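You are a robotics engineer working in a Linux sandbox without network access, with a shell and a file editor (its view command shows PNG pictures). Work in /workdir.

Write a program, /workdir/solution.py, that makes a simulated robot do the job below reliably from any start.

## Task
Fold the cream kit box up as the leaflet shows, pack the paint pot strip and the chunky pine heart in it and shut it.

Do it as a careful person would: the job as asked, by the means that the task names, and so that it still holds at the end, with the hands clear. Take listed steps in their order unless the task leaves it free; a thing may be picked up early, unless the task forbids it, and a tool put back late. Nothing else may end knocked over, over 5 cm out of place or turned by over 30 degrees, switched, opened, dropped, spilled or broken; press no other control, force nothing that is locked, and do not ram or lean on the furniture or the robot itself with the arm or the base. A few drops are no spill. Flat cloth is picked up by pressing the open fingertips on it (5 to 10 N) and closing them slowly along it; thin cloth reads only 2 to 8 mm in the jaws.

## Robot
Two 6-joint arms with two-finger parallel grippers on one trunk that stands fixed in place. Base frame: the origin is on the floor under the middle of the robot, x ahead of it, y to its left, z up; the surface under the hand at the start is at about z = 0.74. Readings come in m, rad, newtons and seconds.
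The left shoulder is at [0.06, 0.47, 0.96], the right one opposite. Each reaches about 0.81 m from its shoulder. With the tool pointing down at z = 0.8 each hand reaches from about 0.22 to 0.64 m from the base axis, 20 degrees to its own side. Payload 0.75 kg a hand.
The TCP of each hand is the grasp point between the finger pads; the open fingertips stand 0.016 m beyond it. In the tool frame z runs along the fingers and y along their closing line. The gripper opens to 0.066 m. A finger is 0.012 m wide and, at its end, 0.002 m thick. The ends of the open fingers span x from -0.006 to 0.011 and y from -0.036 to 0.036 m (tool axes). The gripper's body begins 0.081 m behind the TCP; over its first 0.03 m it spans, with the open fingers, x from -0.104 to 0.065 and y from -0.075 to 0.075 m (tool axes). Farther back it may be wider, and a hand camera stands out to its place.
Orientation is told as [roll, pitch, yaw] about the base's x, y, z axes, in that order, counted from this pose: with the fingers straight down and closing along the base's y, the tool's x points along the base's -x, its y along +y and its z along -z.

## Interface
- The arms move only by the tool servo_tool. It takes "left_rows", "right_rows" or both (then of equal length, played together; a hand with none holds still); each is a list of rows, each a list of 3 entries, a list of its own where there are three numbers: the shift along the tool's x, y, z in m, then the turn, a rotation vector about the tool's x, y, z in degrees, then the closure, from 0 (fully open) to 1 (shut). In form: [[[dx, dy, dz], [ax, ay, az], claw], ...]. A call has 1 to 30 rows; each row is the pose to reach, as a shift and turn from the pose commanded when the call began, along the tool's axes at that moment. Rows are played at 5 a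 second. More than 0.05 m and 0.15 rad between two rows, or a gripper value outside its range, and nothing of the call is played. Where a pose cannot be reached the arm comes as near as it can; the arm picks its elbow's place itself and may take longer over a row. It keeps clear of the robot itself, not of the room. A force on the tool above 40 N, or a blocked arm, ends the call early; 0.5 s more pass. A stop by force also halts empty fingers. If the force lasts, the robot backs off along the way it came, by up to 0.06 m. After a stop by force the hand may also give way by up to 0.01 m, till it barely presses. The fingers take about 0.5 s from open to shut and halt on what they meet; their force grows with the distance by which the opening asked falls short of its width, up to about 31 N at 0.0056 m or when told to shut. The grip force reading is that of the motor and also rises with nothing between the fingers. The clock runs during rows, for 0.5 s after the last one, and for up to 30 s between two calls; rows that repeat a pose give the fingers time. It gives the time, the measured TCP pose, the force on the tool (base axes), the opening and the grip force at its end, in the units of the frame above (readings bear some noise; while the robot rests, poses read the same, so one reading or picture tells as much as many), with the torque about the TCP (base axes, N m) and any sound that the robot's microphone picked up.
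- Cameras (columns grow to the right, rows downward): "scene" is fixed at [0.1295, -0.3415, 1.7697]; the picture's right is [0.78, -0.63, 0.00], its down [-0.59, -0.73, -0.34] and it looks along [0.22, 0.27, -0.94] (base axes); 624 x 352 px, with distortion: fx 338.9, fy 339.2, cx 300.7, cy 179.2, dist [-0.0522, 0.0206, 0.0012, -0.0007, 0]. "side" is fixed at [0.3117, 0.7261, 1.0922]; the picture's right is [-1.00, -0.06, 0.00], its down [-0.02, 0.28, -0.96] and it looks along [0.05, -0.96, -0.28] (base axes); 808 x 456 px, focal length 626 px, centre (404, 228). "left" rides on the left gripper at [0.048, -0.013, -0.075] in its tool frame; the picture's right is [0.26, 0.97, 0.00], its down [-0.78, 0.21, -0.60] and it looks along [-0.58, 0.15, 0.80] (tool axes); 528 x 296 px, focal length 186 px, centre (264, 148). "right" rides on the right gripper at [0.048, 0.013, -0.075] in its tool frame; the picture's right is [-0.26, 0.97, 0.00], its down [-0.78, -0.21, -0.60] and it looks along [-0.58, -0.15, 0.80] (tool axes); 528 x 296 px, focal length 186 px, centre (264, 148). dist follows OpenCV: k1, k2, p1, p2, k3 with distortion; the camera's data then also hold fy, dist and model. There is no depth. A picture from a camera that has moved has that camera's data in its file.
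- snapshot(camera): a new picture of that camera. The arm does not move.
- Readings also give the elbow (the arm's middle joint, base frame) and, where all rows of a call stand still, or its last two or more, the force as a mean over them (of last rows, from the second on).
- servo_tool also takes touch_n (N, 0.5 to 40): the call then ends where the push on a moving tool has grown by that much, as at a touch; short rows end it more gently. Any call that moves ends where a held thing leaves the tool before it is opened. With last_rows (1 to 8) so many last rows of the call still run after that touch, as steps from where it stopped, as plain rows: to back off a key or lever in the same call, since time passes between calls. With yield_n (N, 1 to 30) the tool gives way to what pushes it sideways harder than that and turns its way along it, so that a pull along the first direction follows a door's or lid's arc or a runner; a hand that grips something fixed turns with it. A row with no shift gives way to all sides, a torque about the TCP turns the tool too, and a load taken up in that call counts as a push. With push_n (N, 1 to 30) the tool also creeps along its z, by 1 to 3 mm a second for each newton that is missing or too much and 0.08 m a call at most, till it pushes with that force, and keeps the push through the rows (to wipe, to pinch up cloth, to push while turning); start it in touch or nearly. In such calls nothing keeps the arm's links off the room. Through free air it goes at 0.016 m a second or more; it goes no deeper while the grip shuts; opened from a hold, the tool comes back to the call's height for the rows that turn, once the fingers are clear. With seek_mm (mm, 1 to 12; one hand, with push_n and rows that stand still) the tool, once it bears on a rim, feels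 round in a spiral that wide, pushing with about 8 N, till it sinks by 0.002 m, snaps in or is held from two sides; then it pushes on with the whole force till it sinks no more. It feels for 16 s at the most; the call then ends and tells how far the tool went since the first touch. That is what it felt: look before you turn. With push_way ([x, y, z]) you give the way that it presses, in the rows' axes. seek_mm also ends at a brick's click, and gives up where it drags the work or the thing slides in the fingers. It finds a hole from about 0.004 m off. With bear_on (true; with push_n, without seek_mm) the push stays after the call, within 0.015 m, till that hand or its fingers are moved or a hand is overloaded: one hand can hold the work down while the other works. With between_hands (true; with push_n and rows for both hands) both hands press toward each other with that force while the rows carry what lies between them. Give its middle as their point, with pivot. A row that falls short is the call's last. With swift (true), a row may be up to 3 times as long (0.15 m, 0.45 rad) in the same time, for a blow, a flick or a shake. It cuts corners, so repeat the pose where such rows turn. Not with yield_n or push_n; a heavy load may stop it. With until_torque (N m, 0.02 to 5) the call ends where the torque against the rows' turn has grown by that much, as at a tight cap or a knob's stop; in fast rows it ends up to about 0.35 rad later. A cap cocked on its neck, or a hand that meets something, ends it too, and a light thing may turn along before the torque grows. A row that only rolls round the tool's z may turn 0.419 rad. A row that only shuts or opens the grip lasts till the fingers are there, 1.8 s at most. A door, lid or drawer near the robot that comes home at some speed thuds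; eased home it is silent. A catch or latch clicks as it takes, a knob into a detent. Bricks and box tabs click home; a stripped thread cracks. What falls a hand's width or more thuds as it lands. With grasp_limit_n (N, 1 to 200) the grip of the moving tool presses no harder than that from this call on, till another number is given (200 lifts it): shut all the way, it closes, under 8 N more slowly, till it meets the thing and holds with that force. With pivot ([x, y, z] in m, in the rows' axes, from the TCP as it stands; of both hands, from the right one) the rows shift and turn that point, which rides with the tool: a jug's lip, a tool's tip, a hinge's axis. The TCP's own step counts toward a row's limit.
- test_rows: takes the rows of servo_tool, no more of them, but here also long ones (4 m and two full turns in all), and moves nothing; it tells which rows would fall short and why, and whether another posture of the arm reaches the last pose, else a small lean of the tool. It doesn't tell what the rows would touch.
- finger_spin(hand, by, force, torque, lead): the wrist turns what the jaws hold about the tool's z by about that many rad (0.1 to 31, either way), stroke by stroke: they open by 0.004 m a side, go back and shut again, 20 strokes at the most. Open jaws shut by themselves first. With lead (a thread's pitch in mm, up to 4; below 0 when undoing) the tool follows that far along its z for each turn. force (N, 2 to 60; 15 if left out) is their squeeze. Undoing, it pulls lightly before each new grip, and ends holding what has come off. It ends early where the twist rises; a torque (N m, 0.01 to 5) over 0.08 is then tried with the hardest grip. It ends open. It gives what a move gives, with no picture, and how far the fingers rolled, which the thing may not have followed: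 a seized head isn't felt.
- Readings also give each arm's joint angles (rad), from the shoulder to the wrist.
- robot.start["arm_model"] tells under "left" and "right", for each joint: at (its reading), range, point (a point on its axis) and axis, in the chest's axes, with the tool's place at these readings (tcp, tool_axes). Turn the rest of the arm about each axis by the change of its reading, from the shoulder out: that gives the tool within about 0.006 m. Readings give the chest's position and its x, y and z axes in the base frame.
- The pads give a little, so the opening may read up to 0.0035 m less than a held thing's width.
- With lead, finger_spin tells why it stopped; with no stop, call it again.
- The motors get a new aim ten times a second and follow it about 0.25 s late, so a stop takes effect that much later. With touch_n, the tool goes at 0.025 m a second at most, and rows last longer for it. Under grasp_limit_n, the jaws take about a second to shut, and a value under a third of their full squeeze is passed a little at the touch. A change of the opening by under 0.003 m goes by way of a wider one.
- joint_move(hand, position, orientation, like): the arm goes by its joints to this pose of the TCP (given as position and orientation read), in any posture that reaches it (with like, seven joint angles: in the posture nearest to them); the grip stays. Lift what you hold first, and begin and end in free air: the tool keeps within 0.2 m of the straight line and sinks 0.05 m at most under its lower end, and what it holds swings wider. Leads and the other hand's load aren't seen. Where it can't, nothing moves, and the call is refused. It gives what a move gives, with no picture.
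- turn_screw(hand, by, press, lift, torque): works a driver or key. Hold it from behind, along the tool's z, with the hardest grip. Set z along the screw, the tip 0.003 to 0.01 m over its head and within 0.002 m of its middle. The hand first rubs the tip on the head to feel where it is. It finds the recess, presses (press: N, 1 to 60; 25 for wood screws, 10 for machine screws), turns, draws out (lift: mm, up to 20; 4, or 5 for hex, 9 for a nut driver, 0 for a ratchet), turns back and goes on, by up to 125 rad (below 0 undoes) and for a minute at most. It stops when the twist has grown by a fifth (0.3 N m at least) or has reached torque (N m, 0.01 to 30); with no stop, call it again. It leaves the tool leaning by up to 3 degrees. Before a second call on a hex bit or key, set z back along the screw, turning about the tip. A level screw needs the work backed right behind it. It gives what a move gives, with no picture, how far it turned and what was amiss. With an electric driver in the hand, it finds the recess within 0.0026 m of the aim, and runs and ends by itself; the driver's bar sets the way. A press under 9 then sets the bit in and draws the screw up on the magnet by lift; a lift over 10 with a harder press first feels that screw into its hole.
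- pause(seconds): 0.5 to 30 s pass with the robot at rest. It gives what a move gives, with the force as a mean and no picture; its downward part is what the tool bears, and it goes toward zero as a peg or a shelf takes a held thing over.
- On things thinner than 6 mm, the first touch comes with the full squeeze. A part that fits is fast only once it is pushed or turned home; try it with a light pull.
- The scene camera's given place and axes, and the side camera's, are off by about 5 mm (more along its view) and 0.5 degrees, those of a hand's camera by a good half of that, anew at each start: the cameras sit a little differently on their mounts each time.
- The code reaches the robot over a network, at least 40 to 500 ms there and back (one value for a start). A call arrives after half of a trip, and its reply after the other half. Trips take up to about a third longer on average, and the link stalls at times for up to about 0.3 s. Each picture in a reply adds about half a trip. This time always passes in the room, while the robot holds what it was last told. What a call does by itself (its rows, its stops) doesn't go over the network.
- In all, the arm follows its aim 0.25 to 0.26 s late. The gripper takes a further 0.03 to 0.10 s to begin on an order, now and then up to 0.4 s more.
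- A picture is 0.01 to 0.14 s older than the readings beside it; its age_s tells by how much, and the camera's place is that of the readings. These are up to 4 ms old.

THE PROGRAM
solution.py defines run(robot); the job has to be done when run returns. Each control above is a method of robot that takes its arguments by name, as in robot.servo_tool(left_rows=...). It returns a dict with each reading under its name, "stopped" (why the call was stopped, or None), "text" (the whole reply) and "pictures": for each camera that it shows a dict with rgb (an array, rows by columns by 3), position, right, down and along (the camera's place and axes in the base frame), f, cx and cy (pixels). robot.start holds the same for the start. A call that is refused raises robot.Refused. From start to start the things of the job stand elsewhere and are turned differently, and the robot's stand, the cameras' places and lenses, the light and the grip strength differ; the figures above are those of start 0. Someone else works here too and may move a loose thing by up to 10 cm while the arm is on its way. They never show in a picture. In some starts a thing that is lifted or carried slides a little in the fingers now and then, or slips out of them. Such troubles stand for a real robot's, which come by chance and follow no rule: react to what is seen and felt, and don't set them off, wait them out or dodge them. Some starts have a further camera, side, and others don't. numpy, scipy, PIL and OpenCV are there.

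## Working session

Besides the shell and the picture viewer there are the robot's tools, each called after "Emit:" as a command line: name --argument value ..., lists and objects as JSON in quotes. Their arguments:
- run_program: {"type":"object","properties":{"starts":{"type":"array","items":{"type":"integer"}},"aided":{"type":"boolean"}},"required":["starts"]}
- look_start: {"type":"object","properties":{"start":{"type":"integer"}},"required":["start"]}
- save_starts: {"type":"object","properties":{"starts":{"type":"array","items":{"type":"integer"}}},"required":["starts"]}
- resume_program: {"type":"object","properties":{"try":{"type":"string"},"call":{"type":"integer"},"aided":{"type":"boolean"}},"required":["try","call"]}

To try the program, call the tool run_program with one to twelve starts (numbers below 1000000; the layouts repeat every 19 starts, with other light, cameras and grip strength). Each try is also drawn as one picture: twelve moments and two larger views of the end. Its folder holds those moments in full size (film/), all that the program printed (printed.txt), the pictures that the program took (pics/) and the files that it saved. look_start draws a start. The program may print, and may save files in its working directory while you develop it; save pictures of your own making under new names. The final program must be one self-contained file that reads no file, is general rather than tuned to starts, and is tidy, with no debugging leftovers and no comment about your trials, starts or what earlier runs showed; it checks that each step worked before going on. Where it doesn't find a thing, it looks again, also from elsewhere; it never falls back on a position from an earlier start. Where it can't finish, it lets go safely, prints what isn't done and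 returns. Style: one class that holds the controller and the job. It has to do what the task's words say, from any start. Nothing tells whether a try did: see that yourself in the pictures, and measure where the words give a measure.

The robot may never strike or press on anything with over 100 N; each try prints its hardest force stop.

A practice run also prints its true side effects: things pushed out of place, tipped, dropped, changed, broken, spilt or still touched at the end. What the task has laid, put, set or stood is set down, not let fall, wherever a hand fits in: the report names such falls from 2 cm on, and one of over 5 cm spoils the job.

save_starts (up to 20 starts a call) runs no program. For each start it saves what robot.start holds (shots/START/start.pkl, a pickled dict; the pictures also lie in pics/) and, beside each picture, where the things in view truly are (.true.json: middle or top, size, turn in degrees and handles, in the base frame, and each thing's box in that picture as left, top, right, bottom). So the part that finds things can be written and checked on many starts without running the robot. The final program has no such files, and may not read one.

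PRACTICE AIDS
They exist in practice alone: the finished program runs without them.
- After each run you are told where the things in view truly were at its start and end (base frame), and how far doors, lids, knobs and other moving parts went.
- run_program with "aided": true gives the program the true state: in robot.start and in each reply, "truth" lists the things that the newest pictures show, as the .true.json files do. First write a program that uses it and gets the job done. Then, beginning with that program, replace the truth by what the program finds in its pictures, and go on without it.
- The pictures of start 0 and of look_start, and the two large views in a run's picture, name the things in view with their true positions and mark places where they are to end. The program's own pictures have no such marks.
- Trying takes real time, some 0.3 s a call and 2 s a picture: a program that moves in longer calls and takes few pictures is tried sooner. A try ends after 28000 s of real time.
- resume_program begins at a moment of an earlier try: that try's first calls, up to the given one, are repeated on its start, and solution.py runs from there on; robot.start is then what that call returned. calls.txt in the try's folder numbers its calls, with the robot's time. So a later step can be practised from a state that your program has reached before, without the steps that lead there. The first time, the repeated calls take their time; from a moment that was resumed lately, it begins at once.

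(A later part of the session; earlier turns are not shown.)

```bash
cd /workdir; ls; wc -l *.py
```

```text
__pycache__
cal.pkl
core.py
dev.py
err10.pkl
exp_pinch.py
fold.py
geo.py
job.py
last.sh
lib.py
mont.py
pics
runs
see.py
shots
show.sh
solution.py
start0
t.py
t2.py
t3.py
t4.py
t5.py
t6.py
t7.py
t8.py
t9.py
v
vis.py
  183 core.py
   42 dev.py
   40 exp_pinch.py
   64 fold.py
   19 geo.py
  256 job.py
   83 lib.py
   18 mont.py
  293 see.py
    9 solution.py
   18 t.py
   35 t2.py
   22 t3.py
   43 t4.py
   14 t5.py
   26 t6.py
   17 t7.py
   18 t8.py
   31 t9.py
   52 vis.py
 1283 total
```

```bash
cd /workdir; cat core.py; cat see.py
```

```text
import numpy as np
from scipy.spatial.transform import Rotation

HANDS = ("left", "right")
JOINTS = [0, 1, 3, 4, 5, 6]
DOWN = np.diag([-1.0, 1.0, -1.0])
TIP = np.array([0.003, 0, 0.0175])
GAP = 0.066
PLAY = np.radians([0.14, 0.8, 0.48, 0.1, 0.22, 0.2])
SAG = np.radians(0.128)
GIVE = np.radians([0.85, 0.25, 0.22, 0.6, 0.4, 1.2])


def unit(v):
    v = np.asarray(v, float)
    return v / np.linalg.norm(v)


def turn(w):
    """Rotation matrix of a rotation vector."""
    a = np.sqrt(w[0] ** 2 + w[1] ** 2 + w[2] ** 2)
    if a < 1e-12:
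        return np.eye(3)
    k = np.array([[0, -w[2], w[1]], [w[2], 0, -w[0]], [-w[1], w[0], 0]]) / a
    return np.eye(3) + np.sin(a) * k + (1 - np.cos(a)) * k @ k


def about(axis, degrees):
    return turn(unit(axis) * np.radians(degrees))


def rotvec(R):
    return Rotation.from_matrix(R).as_rotvec()


class Core:
    def __init__(self, robot):
        self.robot = robot
        self.now = {k: v for k, v in robot.start.items() if k != "pictures"}
        self.arm = {}
        chest = np.array(robot.start["chest position"])
        for hand in HANDS:
            m = robot.start["arm_model"][hand]
            self.arm[hand] = dict(
                at=np.array(m["at"])[JOINTS], range=np.array(m["range"])[JOINTS],
                point=np.array(m["point"])[JOINTS] + chest, axis=[unit(m["axis"][j]) for j in JOINTS],
                tcp=np.array(m["tcp"]) + chest, axes=Rotation.from_matrix(np.array(m["tool_axes"]).T).as_matrix())
        self.error = {h: np.zeros(15) for h in HANDS}
        self.aim = {h: self.arm[h]["at"].copy() for h in HANDS}
        self.lead = {h: np.zeros(6) for h in HANDS}
        self.sent = {h: self.reading(h) for h in HANDS}
        self.claw = {h: 0.0 for h in HANDS}
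        self.load = {h: np.zeros(6) for h in HANDS}
        self.bent = {h: self.aim[h].copy() for h in HANDS}

    def chain(self, hand, q):
        arm = self.arm[hand]
        R, t, points, axes = np.eye(3), np.zeros(3), [], []
        for point, axis, angle in zip(arm["point"], arm["axis"], q - arm["at"]):
            points.append(R @ point + t)
            axes.append(R @ axis)
            R = R @ turn(axis * angle)
            t = points[-1] - R @ point
        return R @ arm["tcp"] + t, R @ arm["axes"], np.array(points), np.array(axes)

    def inverse(self, hand, p, R, q):
        low, high = self.arm[hand]["range"].T
        for _ in range(40):
            at, facing, points, axes = self.chain(hand, q)
            miss = np.r_[p - at, 0.2 * rotvec(R @ facing.T)]
            if np.linalg.norm(miss) < 2e-5:
                break
            J = np.hstack([np.cross(axes, at - points), 0.2 * axes]).T
            step = np.linalg.solve(J.T @ J + 2e-5 * np.eye(6), J.T @ miss)
            q = np.clip(q + step * min(1, 0.3 / np.abs(step).max()), low + 0.02, high - 0.02)
        return q, np.linalg.norm(miss)

    def sag(self, hand, q):
        """How far the arm's own weight bends each joint."""
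        p, R, points, axes = self.chain(hand, q)
        loads = [(1, 0.8, 0.3 * points[1] + 0.7 * points[2]), (2, 0.35, (points[2] + points[3]) / 2),
                 (3, 0.4, (points[3] + points[4]) / 2), (5, 0.67, p - 0.118 * R[:, 2])]
        return SAG * np.array([sum(np.cross(at - points[i], [0, 0, -9.81 * kg]) @ axes[i] for link, kg, at in loads if link >= i)
                               for i in range(6)])

    def reading(self, hand):
        return (np.array(self.now[hand + "_position"]),
                Rotation.from_euler("xyz", self.now[hand + "_orientation"]).as_matrix() @ DOWN)

    def joints(self, hand):
        return self.inverse(hand, *self.reading(hand), np.array(self.now[hand + "_joint angles"])[JOINTS])[0]

    def tip(self, hand, q=None):
        p, R = self.chain(hand, (self.joints(hand) if q is None else q) + self.error[hand][:6])[:2]
        return p + R @ TIP + self.error[hand][6:9], R

    def solve(self, hand, p, R, q=None):
        offset = self.error[hand][:6]
        q, miss = self.inverse(hand, p - R @ TIP - self.error[hand][6:9], R, (self.aim[hand] if q is None else q) + offset)
        return q - offset, miss

    def route(self, hand, ways, step=0.03, swing=0.1, pace=0.34):
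        """Joint rows along straight legs through (place, axes, closure, wrench); None keeps what is."""
        q, claw, load = self.aim[hand], self.claw[hand], self.load[hand]
        p, R = self.tip(hand, q)
        rows = []
        for way in ways:
            p1, R1, claw1, load1 = [a if a is not None else b for a, b in zip((*way, None, None, None), (p, R, claw, load))]
            w = rotvec(R.T @ R1)
            n = int(max(np.linalg.norm(p1 - p) / step, np.linalg.norm(w) / swing, abs(claw1 - claw) / pace,
                        np.linalg.norm(load1 - load) / 8) + 0.999) or 1
            for t in np.arange(1, n + 1) / n:
                q, miss = self.solve(hand, p + (p1 - p) * t, R @ turn(w * t), q)
                if miss > 0.002:
                    self.note("short", hand, np.round(p + (p1 - p) * t, 3), round(miss, 4), np.round(np.degrees(q)))
                rows.append((q, claw + (claw1 - claw) * t, load + (load1 - load) * t))
            p, R, claw, load = np.array(p1), R1, claw1, load1
        if claw != self.claw[hand] and len(rows) > 1:
            claws = [self.claw[hand]] + [row[1] for row in rows]
            rows = [(q, claw, load) for (q, _, load), claw in zip(rows + rows[-1:], claws)]
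        return rows

    def command(self, hand, q, claw, load):
        """The pose to ask for, so that the soft arm gets to q and pushes with the wrench load."""
        p, R, points, axes = self.chain(hand, q)
        bent = q + GIVE * (np.hstack([np.cross(axes, p + R @ TIP - points), axes]) @ load)
        self.lead[hand] = np.clip(self.lead[hand] + 4 * (bent - self.bent[hand]), -PLAY, PLAY)
        self.aim[hand], self.bent[hand], self.claw[hand], self.load[hand] = q, bent, claw, load
        return self.chain(hand, bent + self.lead[hand] - self.sag(hand, q))[:2]

    def play(self, routes, **options):
        """Plays the routes of one or both hands together; tells whether they ran to their end."""
        last = {hand: (*self.sent[hand], self.claw[hand]) for hand in routes}
        steps = []
        for i in range(max(len(rows) for rows in routes.values())):
            new = {}
            for hand, rows in routes.items():
                row = rows[min(i, len(rows) - 1)]
                new[hand] = (*self.command(hand, *row), row[1])
            spins = {hand: rotvec(last[hand][1].T @ new[hand][1]) for hand in routes}
            parts = int(max(max(np.linalg.norm(new[h][0] - last[h][0]) / 0.049, np.linalg.norm(spins[h]) / 0.148) for h in routes)) + 1
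            for t in np.arange(1, parts + 1) / parts:
                steps.append({h: (p + t * (new[h][0] - p), R @ turn(t * spins[h]), claw + t * (new[h][2] - claw)) for h, (p, R, claw) in last.items()})
            last = new
        for first in range(0, len(steps), 30):
            call = {}
            for hand in routes:
                p0, R0 = self.sent[hand]
                poses = [step[hand] for step in steps[first:first + 30]]
                call[hand + "_rows"] = [[(R0.T @ (p - p0)).tolist(), np.degrees(rotvec(R0.T @ R)).tolist(), float(np.clip(claw, 0, 1))]
                                        for p, R, claw in poses]
                self.sent[hand] = poses[-1][:2]
            reply = self.call("servo_tool", **call, **options)
            if any("out of reach" in key for key in reply):
                for hand in routes:
                    self.jump(hand, self.joints(hand))
                return False
            if reply["stopped"]:
                for hand in routes:
                    self.rest(hand, self.reading(hand), self.joints(hand))
                return False
        return True

    def rest(self, hand, pose, q):
        self.sent[hand], self.aim[hand], self.bent[hand] = pose, q, q
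        self.lead[hand], self.load[hand] = np.zeros(6), np.zeros(6)

    def call(self, name, **arguments):
        reply = getattr(self.robot, name)(**arguments)
        self.now.update(reply)
        return reply

    def move(self, hand, *ways, step=0.03, swing=0.1, pace=0.34, **options):
        return self.play({hand: self.route(hand, ways, step, swing, pace)}, **options)

    def jump(self, hand, q):
        p, R = self.chain(hand, q - self.sag(hand, q))[:2]
        self.call("joint_move", hand=hand, position=p.tolist(), orientation=Rotation.from_matrix(R @ DOWN).as_euler("xyz").tolist(),
                  like=np.insert(q, 2, 0).tolist())
        self.rest(hand, (p, R), q)

    def note(self, *a):
        pass
import cv2
from core import *

X, Y, Z = np.eye(3)
TABLE = 0.74
CARD = 0.002
# The blank in mm (x to the box's right, y toward its lid): parent panel, a point of the crease, the way
# from the crease into the panel, and the outline from one end of the crease to the other.
MIDDLE = {
    "floor": (None, (0, 0), (0, 1), [(76.2, -80.6), (76.2, 80.6)]),
    "front": ("floor", (0, -80.6), (0, -1), [(76, -80.6), (76, -133)]),
    "ridge": ("front", (0, -133), (0, -1), [(76, -133), (73, -138.9)]),
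    "inner": ("ridge", (0, -138.9), (0, -1), [(73.2, -138.9), (70.7, -191), (61, -191), (61, -193), (25, -193), (25, -191)]),
    "back": ("floor", (0, 80.6), (0, 1), [(76, 80.6), (76, 133.1)]),
    "lid": ("back", (0, 133.1), (0, 1), [(76, 133.1), (72, 138), (72, 279), (72, 286.2)]),
    "flap": ("lid", (0, 286.2), (0, 1), [(67.5, 286.2), (56.5, 330)])}
PAIRED = {
    "side": ("floor", (76.2, 0), (1, 0), [(76.2, -77.4), (129, -77.4), (129, 77.4), (76.2, 77.4)]),
    "front ear": ("side", (103, -77.7), (0, -1), [(78, -77.7), (78, -136.1), (117.8, -136.1), (127.5, -116.6), (127.5, -77.7)]),
    "back ear": ("side", (103, 77.7), (0, 1), [(78, 77.7), (78, 136.1), (117.8, 136.1), (127.5, 116.6), (127.5, 77.7)]),
    "wing": ("lid", (72, 210), (1, 0), [(72, 138), (84, 141), (100, 156), (110.6, 173), (117.3, 189), (117.3, 262.3), (72, 279.4)])}
# One open finger's outline in the tool frame: up the ridge, across the end and down the pad's edge.
FINGER = np.array([[12.27, 42.02, -4], [8.38, 32.78, 16], [-1.63, 32.64, 16], [-8.19, 34.28, -4]]) / 1000
# How far each reading may be off: six joints, the arm's stand, and the shift and turn of the camera on its mount.
DOUBT = np.r_[np.radians([1, 1, 1, 2, 3, 5]), [0.004] * 3, [0.003] * 3, [0.005] * 3]


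def panels():
    """Every panel of the blank, in metres, with points along its cut edges and their outward normals."""
    found = {}
    for name, (parent, at, way, half) in MIDDLE.items():
        found[name] = parent, at, way, half + [(-x, y) for x, y in half[::-1]], 1
    for name, (parent, at, way, outline) in PAIRED.items():
        for hand, sign in (("right", 1), ("left", -1)):
            found[f"{hand} {name}"] = (parent if parent in MIDDLE else f"{hand} {parent}"), at, way, outline, sign
    for name, (parent, at, way, outline, sign) in found.items():
        outline = np.array(outline) * [sign, 1] / 1000
        spin = np.sign(cv2.contourArea(np.float32(outline * 1000), True))
        points, normals = [], []
        for a, b in zip(outline, np.roll(outline, -1, 0)):
            length = np.linalg.norm(b - a)
            for t in np.arange(0.003, length - 0.0025, 0.004):
                points.append([*(a + (b - a) * t / length), 0])
                normals.append([spin * (b - a)[1] / length, -spin * (b - a)[0] / length, 0])
        found[name] = dict(parent=parent, at=np.array([sign * at[0], at[1], 0]) / 1000, way=np.array([sign * way[0], way[1], 0.0]),
                           outline=outline, points=np.array(points), normals=np.array(normals))
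    return found


PANELS = panels()


def inside(outline, points):
    a, b = outline[None], np.roll(outline, -1, 0)[None]
    x, y = points[:, :1], points[:, 1:2]
    crossing = a[..., 0] + (y - a[..., 1]) * (b[..., 0] - a[..., 0]) / (b[..., 1] - a[..., 1] + 1e-12)
    return (((a[..., 1] > y) != (b[..., 1] > y)) & (x < crossing)).sum(1) % 2 == 1


def frames(box):
    """Turn and shift that take each panel from the flat drawing to the base frame."""
    placed = {"floor": (about(Z, box["yaw"]), np.array([box["x"], box["y"], TABLE + CARD / 2]))}
    for name, panel in PANELS.items():
        if panel["parent"]:
            R, t = placed[panel["parent"]]
            fold = about(np.cross(panel["way"], Z), box.get(name, 0))
            placed[name] = R @ fold, t + R @ (panel["at"] - fold @ panel["at"])
    return placed


class View:
    """A picture together with the place of its camera."""

    def __init__(self, picture):
        self.lens = picture
        self.rgb = picture["rgb"]
        self.log = np.log(self.rgb.astype(np.float32) + 8)
        self.at = np.array(picture["position"])
        self.axes = Rotation.from_matrix(np.array([picture["right"], picture["down"], picture["along"]]).T).as_matrix()

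    def project(self, points, nudge=np.zeros(6)):
        seen = (points - self.at - nudge[:3]) @ turn(nudge[3:]) @ self.axes
        depth = np.where(seen[..., 2] > 0.01, seen[..., 2], 1e-4)
        x, y = np.clip(seen[..., 0] / depth, -2.5, 2.5), np.clip(seen[..., 1] / depth, -2.5, 2.5)
        k1, k2, p1, p2, k3 = self.lens.get("dist", np.zeros(5))
        r = x * x + y * y
        swell = 1 + r * (k1 + r * (k2 + r * k3))
        x, y = x * swell + 2 * p1 * x * y + p2 * (r + 2 * x * x), y * swell + p1 * (r + 2 * y * y) + 2 * p2 * x * y
        return np.stack([self.lens["cx"] + self.lens["f"] * x, self.lens["cy"] + self.lens.get("fy", self.lens["f"]) * y], -1) - 0.5

    def sample(self, pixels):
        """Logarithm of the colour at these pixels; black beyond the picture."""
        pixels = np.float32(pixels)
        return cv2.remap(self.log, pixels[..., 0], pixels[..., 1], cv2.INTER_LINEAR, borderValue=(2, 2, 2))

    def nudge(self, by):
        self.at, self.axes = self.at + by[:3], turn(by[3:]) @ self.axes


class See:
    def match_blank(self, view, near=None):
        """Lays the flat drawing over the table as the view shows it; gives the best place and its score."""
        cell = 0.004
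        xs, ys = np.arange(-0.1, 1.0, cell), np.arange(-0.9, 0.7, cell)
        colour = view.sample(view.project(np.stack(np.broadcast_arrays(xs, ys[:, None], TABLE), -1)))
        pale, lit = colour[..., 2] - colour[..., 0], colour.mean(-1) > np.log(80)
        work = np.outer(abs(ys + 0.1) < 0.5, abs(xs - 0.4) < 0.2)
        if (lit & work).sum() < 500:
            return None, 0
        wood = np.percentile(pale[lit & work], 20)
        card = np.float32(np.where(lit, np.clip((pale - wood - 0.17) / 0.1, -1, 1), 0))
        best = None, 0
        for yaw in np.arange(0, 360, 3.0) if near is None else near["yaw"] + np.arange(-10, 11, 2.0):
            shape = np.zeros((185, 185), np.uint8)
            for panel in PANELS.values():
                cv2.fillPoly(shape, [np.int32(16 * (92 + panel["outline"] @ about(Z, yaw)[:2, :2].T / cell))], 1, shift=4)
            shape = cv2.morphologyEx(shape, cv2.MORPH_CLOSE, np.ones((3, 3)))
            rim = np.float32(shape) - cv2.blur(np.float32(shape), (9, 9))
            score = cv2.filter2D(card, -1, rim / abs(rim).sum(), borderType=cv2.BORDER_CONSTANT)
            score *= work if near is None else np.hypot(xs - near["x"], ys[:, None] - near["y"]) < 0.07
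            row, column = np.unravel_index(score.argmax(), score.shape)
            if score.max() > best[1]:
                best = dict(x=xs[column], y=ys[row], yaw=yaw), score.max()
        return best

    def rim_points(self, view, box):
        """Points on the box's edges that the view can see: panel, place on it, outward normal, and whether card lies behind."""
        placed = frames(box)
        names = np.concatenate([[name] * len(panel["points"]) for name, panel in PANELS.items()])
        normals = np.vstack([panel["normals"] for panel in PANELS.values()])
        points = np.vstack([panel["points"] + Z * CARD / 2 * np.sign((view.at - placed[name][1]) @ placed[name][0][:, 2])
                            for name, panel in PANELS.items()])
        on, off = self.placed(placed, names, points - 0.001 * normals), self.placed(placed, names, points + 0.004 * normals)
        hidden, backed = np.zeros((2, len(points)), bool)
        for name, (R, t) in placed.items():
            eye = (view.at - t) @ R
            for where, found, limit in ((on, hidden, 0.975), (off, backed, 50)):
                ray = (where - view.at) @ R
                part = -eye[2] / (ray[:, 2] + 1e-12)
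                found |= (names != name) & (part > 0) & (part < limit) & inside(PANELS[name]["outline"], eye + part[:, None] * ray)
        return names[~hidden], points[~hidden], normals[~hidden], backed[~hidden]

    def placed(self, placed, names, points):
        out = np.empty_like(points)
        for name, (R, t) in placed.items():
            out[names == name] = points[names == name] @ R.T + t
        return out

    def find_edges(self, view, box, reach):
        """Looks across each edge, up to reach pixels from where it is expected, for the step from card to wood."""
        names, points, normals, backed = self.rim_points(view, box)
        placed = frames(box)
        at, ahead, out = [view.project(self.placed(placed, names, points + 0.001 * way)) for way in (0, np.cross(Z, normals), normals)]
        along = (ahead - at) / (np.linalg.norm(ahead - at, axis=1, keepdims=True) + 1e-9)
        across = along[:, ::-1] * [-1, 1]
        across *= np.sign(((out - at) * across).sum(1, keepdims=True))
        steps = np.arange(-reach - 3, reach + 3.01, 0.5)
        line = np.mean([view.sample(at[:, None] + steps[:, None] * across[:, None] + k * along[:, None]) for k in (-1.2, 0, 1.2)], 0)
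        sums = np.cumsum(np.pad(line, ((0, 0), (1, 0), (0, 0))), 1)
        drop = (2 * sums[:, 4:-4] - sums[:, :-8] - sums[:, 8:]) / 4
        steps = steps[3:-4] + 0.25
        dark = cv2.blur(np.float32(line.mean(-1) < np.log(70)), (15, 1))[:, 3:-4] > 0.25
        strength = np.where(dark, 0, drop[..., 2] - drop[..., 0])
        best = np.clip(strength.argmax(1), 1, len(steps) - 2)
        a, b, c = [strength[np.arange(len(at)), best + k] for k in (-1, 0, 1)]
        offset = steps[best] + 0.25 * np.clip((a - c) / np.minimum(a - 2 * b + c, -1e-6), -2, 2)
        good = (b > 0.07) & ~backed & (abs(offset) < reach)
        self.expected = (~backed & ~dark[:, len(steps) // 2]).sum()
        return names[good], points[good], (at + offset[:, None] * across)[good], across[good]

    def place_camera(self, view, box, reaches=(12, 8, 5, 3, 2)):
        """Moves the view's camera till the box's edges fit; gives the weight of the fit, or None if it is poor."""
        for reach in reaches:
            names, points, pixels, across = self.find_edges(view, box, reach)
            if len(points) < 30:
                return None
            points = self.placed(frames(box), names, points)
            for _ in range(4):
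                misses = [((view.project(points, by) - pixels) * across).sum(1) for by in np.vstack([np.zeros(6), 1e-5 * np.eye(6)])]
                miss, slopes = misses[0], (np.array(misses[1:]) - misses[0]).T / 1e-5
                weighted = slopes / (1 + (miss / max(0.4, reach / 5)) ** 2)[:, None]
                view.nudge(-np.linalg.solve(weighted.T @ slopes + reach * np.diag([3e3] * 3 + [1e2] * 3), weighted.T @ miss))
        self.fit = len(points), self.expected, np.median(abs(miss))
        return weighted.T @ slopes if (abs(miss) < 1).sum() > 0.6 * self.expected else None

    def camera(self, hand, q, error):
        p, R = self.chain(hand, q + error[:6])[:2]
        at, axes = self.mount[hand]
        return p + error[6:9] + R @ (at + error[9:12]), R @ turn(error[12:]) @ axes

    def look(self, hand, picture=None):
        view = View(picture or self.call("snapshot", camera=hand)["pictures"][hand])
        p, R = self.reading(hand)
        self.mount.setdefault(hand, (R.T @ (view.at - p), R.T @ view.axes))
        view.q = self.joints(hand)
        view.at, view.axes = self.camera(hand, view.q, self.error[hand])
        return view

    def find_fingers(self, hand, view):
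        """Tells how the camera sits on its mount from where the open fingers show: shift and turn, and their weight."""
        view = View(view.lens)
        view.at, view.axes = self.mount[hand]
        grey, by = view.rgb.astype(np.float32).mean(2), np.zeros(6)
        ends = np.array([finger[k:k + 2] for finger in (FINGER, FINGER[::-1] * [1, -1, 1]) for k in range(3)])
        points = (ends[:, :1] + np.linspace(0.15, 0.85, 10)[:, None] * (ends[:, 1:] - ends[:, :1])).reshape(-1, 3)
        prior = np.diag(1 / DOUBT[9:] ** 2)
        for reach in (16, 10, 6, 3, 2, 2):
            along = np.repeat(view.project(ends[:, 1], by) - view.project(ends[:, 0], by), 10, 0)
            across = along[:, ::-1] * [-1, 1] / np.linalg.norm(along, axis=1, keepdims=True)
            at, steps = view.project(points, by), np.arange(-reach - 2, reach + 2.01, 0.25)
            across *= np.sign(across[15] @ (at[15] - at[5] / 2 - at[25] / 2))
            line = np.float32(at[:, None] + steps[:, None] * across[:, None])
            line = cv2.remap(grey, line[..., 0], line[..., 1], cv2.INTER_LINEAR)
            rise = np.maximum(line[:, 4:] - line[:, :-4], 0) * (line[:, :-4] < 90)
            rise *= abs(np.arange(rise.shape[1]) - rise.argmax(1)[:, None]) <= 6
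            pixels = at + across * (rise @ steps[2:-2] / (rise.sum(1) + 1e-9))[:, None]
            for _ in range(3):
                misses = [((view.project(points, by + d) - pixels) * across).sum(1) for d in np.vstack([np.zeros(6), 1e-5 * np.eye(6)])]
                miss, slopes = misses[0], (np.array(misses[1:]) - misses[0]).T / 1e-5
                weighted = slopes * ((rise.max(1) > 15) / (0.4 + (miss / max(0.8, reach / 3)) ** 2))[:, None]
                by = by - np.linalg.solve(weighted.T @ slopes + prior, weighted.T @ miss + prior @ by)
        self.fit = np.median(abs(miss))
        return by, weighted.T @ slopes + prior

    def sight(self, hand, view):
        """Finds the flat blank in a hand's view, and keeps where that puts the camera as seen from the blank."""
        seen, score = self.match_blank(view, self.box)
        if score < 0.08:
            return False
        R = about(Z, self.box["yaw"] - seen["yaw"])
        view.at, view.axes = R @ (view.at - [seen["x"], seen["y"], 0]) + [self.box["x"], self.box["y"], 0], R @ view.axes
        weight = self.place_camera(view, self.box)
        if weight is None:
            return False
        R, t = frames(self.box)["floor"]
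        spread = np.linalg.inv(weight + np.eye(6)) + np.diag([0.0003] * 3 + [0.001] * 3) ** 2
        self.sights.append((hand, view.q, R.T @ (view.at - t), R.T @ view.axes, np.linalg.cholesky(np.linalg.inv(spread)).T))
        return True

    def calibrate(self):
        """Fits the errors of both arms, and the blank's place, to all sights of the blank and of the fingers."""
        def misses(guess):
            error = dict(zip(HANDS, guess[:30].reshape(2, 15) * DOUBT))
            R, t = about(Z, guess[32]), np.r_[guess[30:32] / 100, TABLE + CARD / 2]
            out = [guess[:30]]
            for hand, q, at, axes, weight in self.sights:
                p, facing = self.camera(hand, q, error[hand])
                out.append(weight @ np.r_[p - t - R @ at, rotvec(facing @ (R @ axes).T)])
            for hand, (by, weight) in self.fingers.items():
                out.append(np.linalg.cholesky(weight).T @ (error[hand][9:] - by))
            return np.concatenate(out)

        guess = np.r_[self.error["left"] / DOUBT, self.error["right"] / DOUBT, 100 * self.box["x"], 100 * self.box["y"], self.box["yaw"]]
        for limit in (1e3, 1e3, 6, 3, 3):
            miss = misses(guess)
            slopes = np.array([misses(guess + by) - miss for by in 1e-4 * np.eye(len(guess))]).T / 1e-4
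            weighted = slopes / (1 + (miss / limit) ** 2)[:, None]
            guess -= np.linalg.solve(weighted.T @ slopes, weighted.T @ miss)
        self.error = dict(zip(HANDS, guess[:30].reshape(2, 15) * DOUBT))
        self.box.update(x=guess[30] / 100, y=guess[31] / 100, yaw=guess[32])
        self.fit = miss, np.sqrt(np.diag(np.linalg.inv(weighted.T @ slopes)))

    def locate(self, views, doubts, reaches=(10, 6, 3, 2)):
        """Fits the named measures of the box, each doubted by so much, to the views; tells whether the edges fit."""
        keys, before = list(doubts), dict(self.box)
        scale = np.r_[list(doubts.values()), ([0.0005] * 3 + [0.002] * 3) * len(views)]
        guess = np.zeros(len(scale))
        state = lambda guess: {**before, **{key: before.get(key, 0) + by for key, by in zip(keys, guess * scale)}}
        for reach in reaches:
            edges, expected = [], 0
            for view in views:
                edges.append(self.find_edges(view, state(guess), reach))
                expected += self.expected

            def misses(guess):
                placed, nudges = frames(state(guess)), (guess * scale)[len(keys):].reshape(-1, 6)
                return np.concatenate([((view.project(self.placed(placed, names, points), by) - pixels) * across).sum(1)
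                                       for view, by, (names, points, pixels, across) in zip(views, nudges, edges)])

            if sum(len(found[0]) for found in edges) < 20:
                return False
            for _ in range(3):
                miss = misses(guess)
                slopes = np.array([misses(guess + by) - miss for by in 1e-3 * np.eye(len(guess))]).T / 1e-3
                weighted = slopes / (1 + (miss / max(0.5, reach / 4)) ** 2)[:, None]
                firmness = weighted.T @ slopes + np.eye(len(guess))
                guess -= np.linalg.solve(firmness, weighted.T @ miss + guess)
        self.doubt = dict(zip(keys, np.sqrt(np.diag(np.linalg.inv(firmness))) * scale))
        self.fit = int((abs(miss) < 1).sum()), int(expected), round(float(np.median(abs(miss))), 2)
        if (abs(miss) < 1).sum() < 0.5 * expected:
            return False
        self.box = state(guess)
        return True
```

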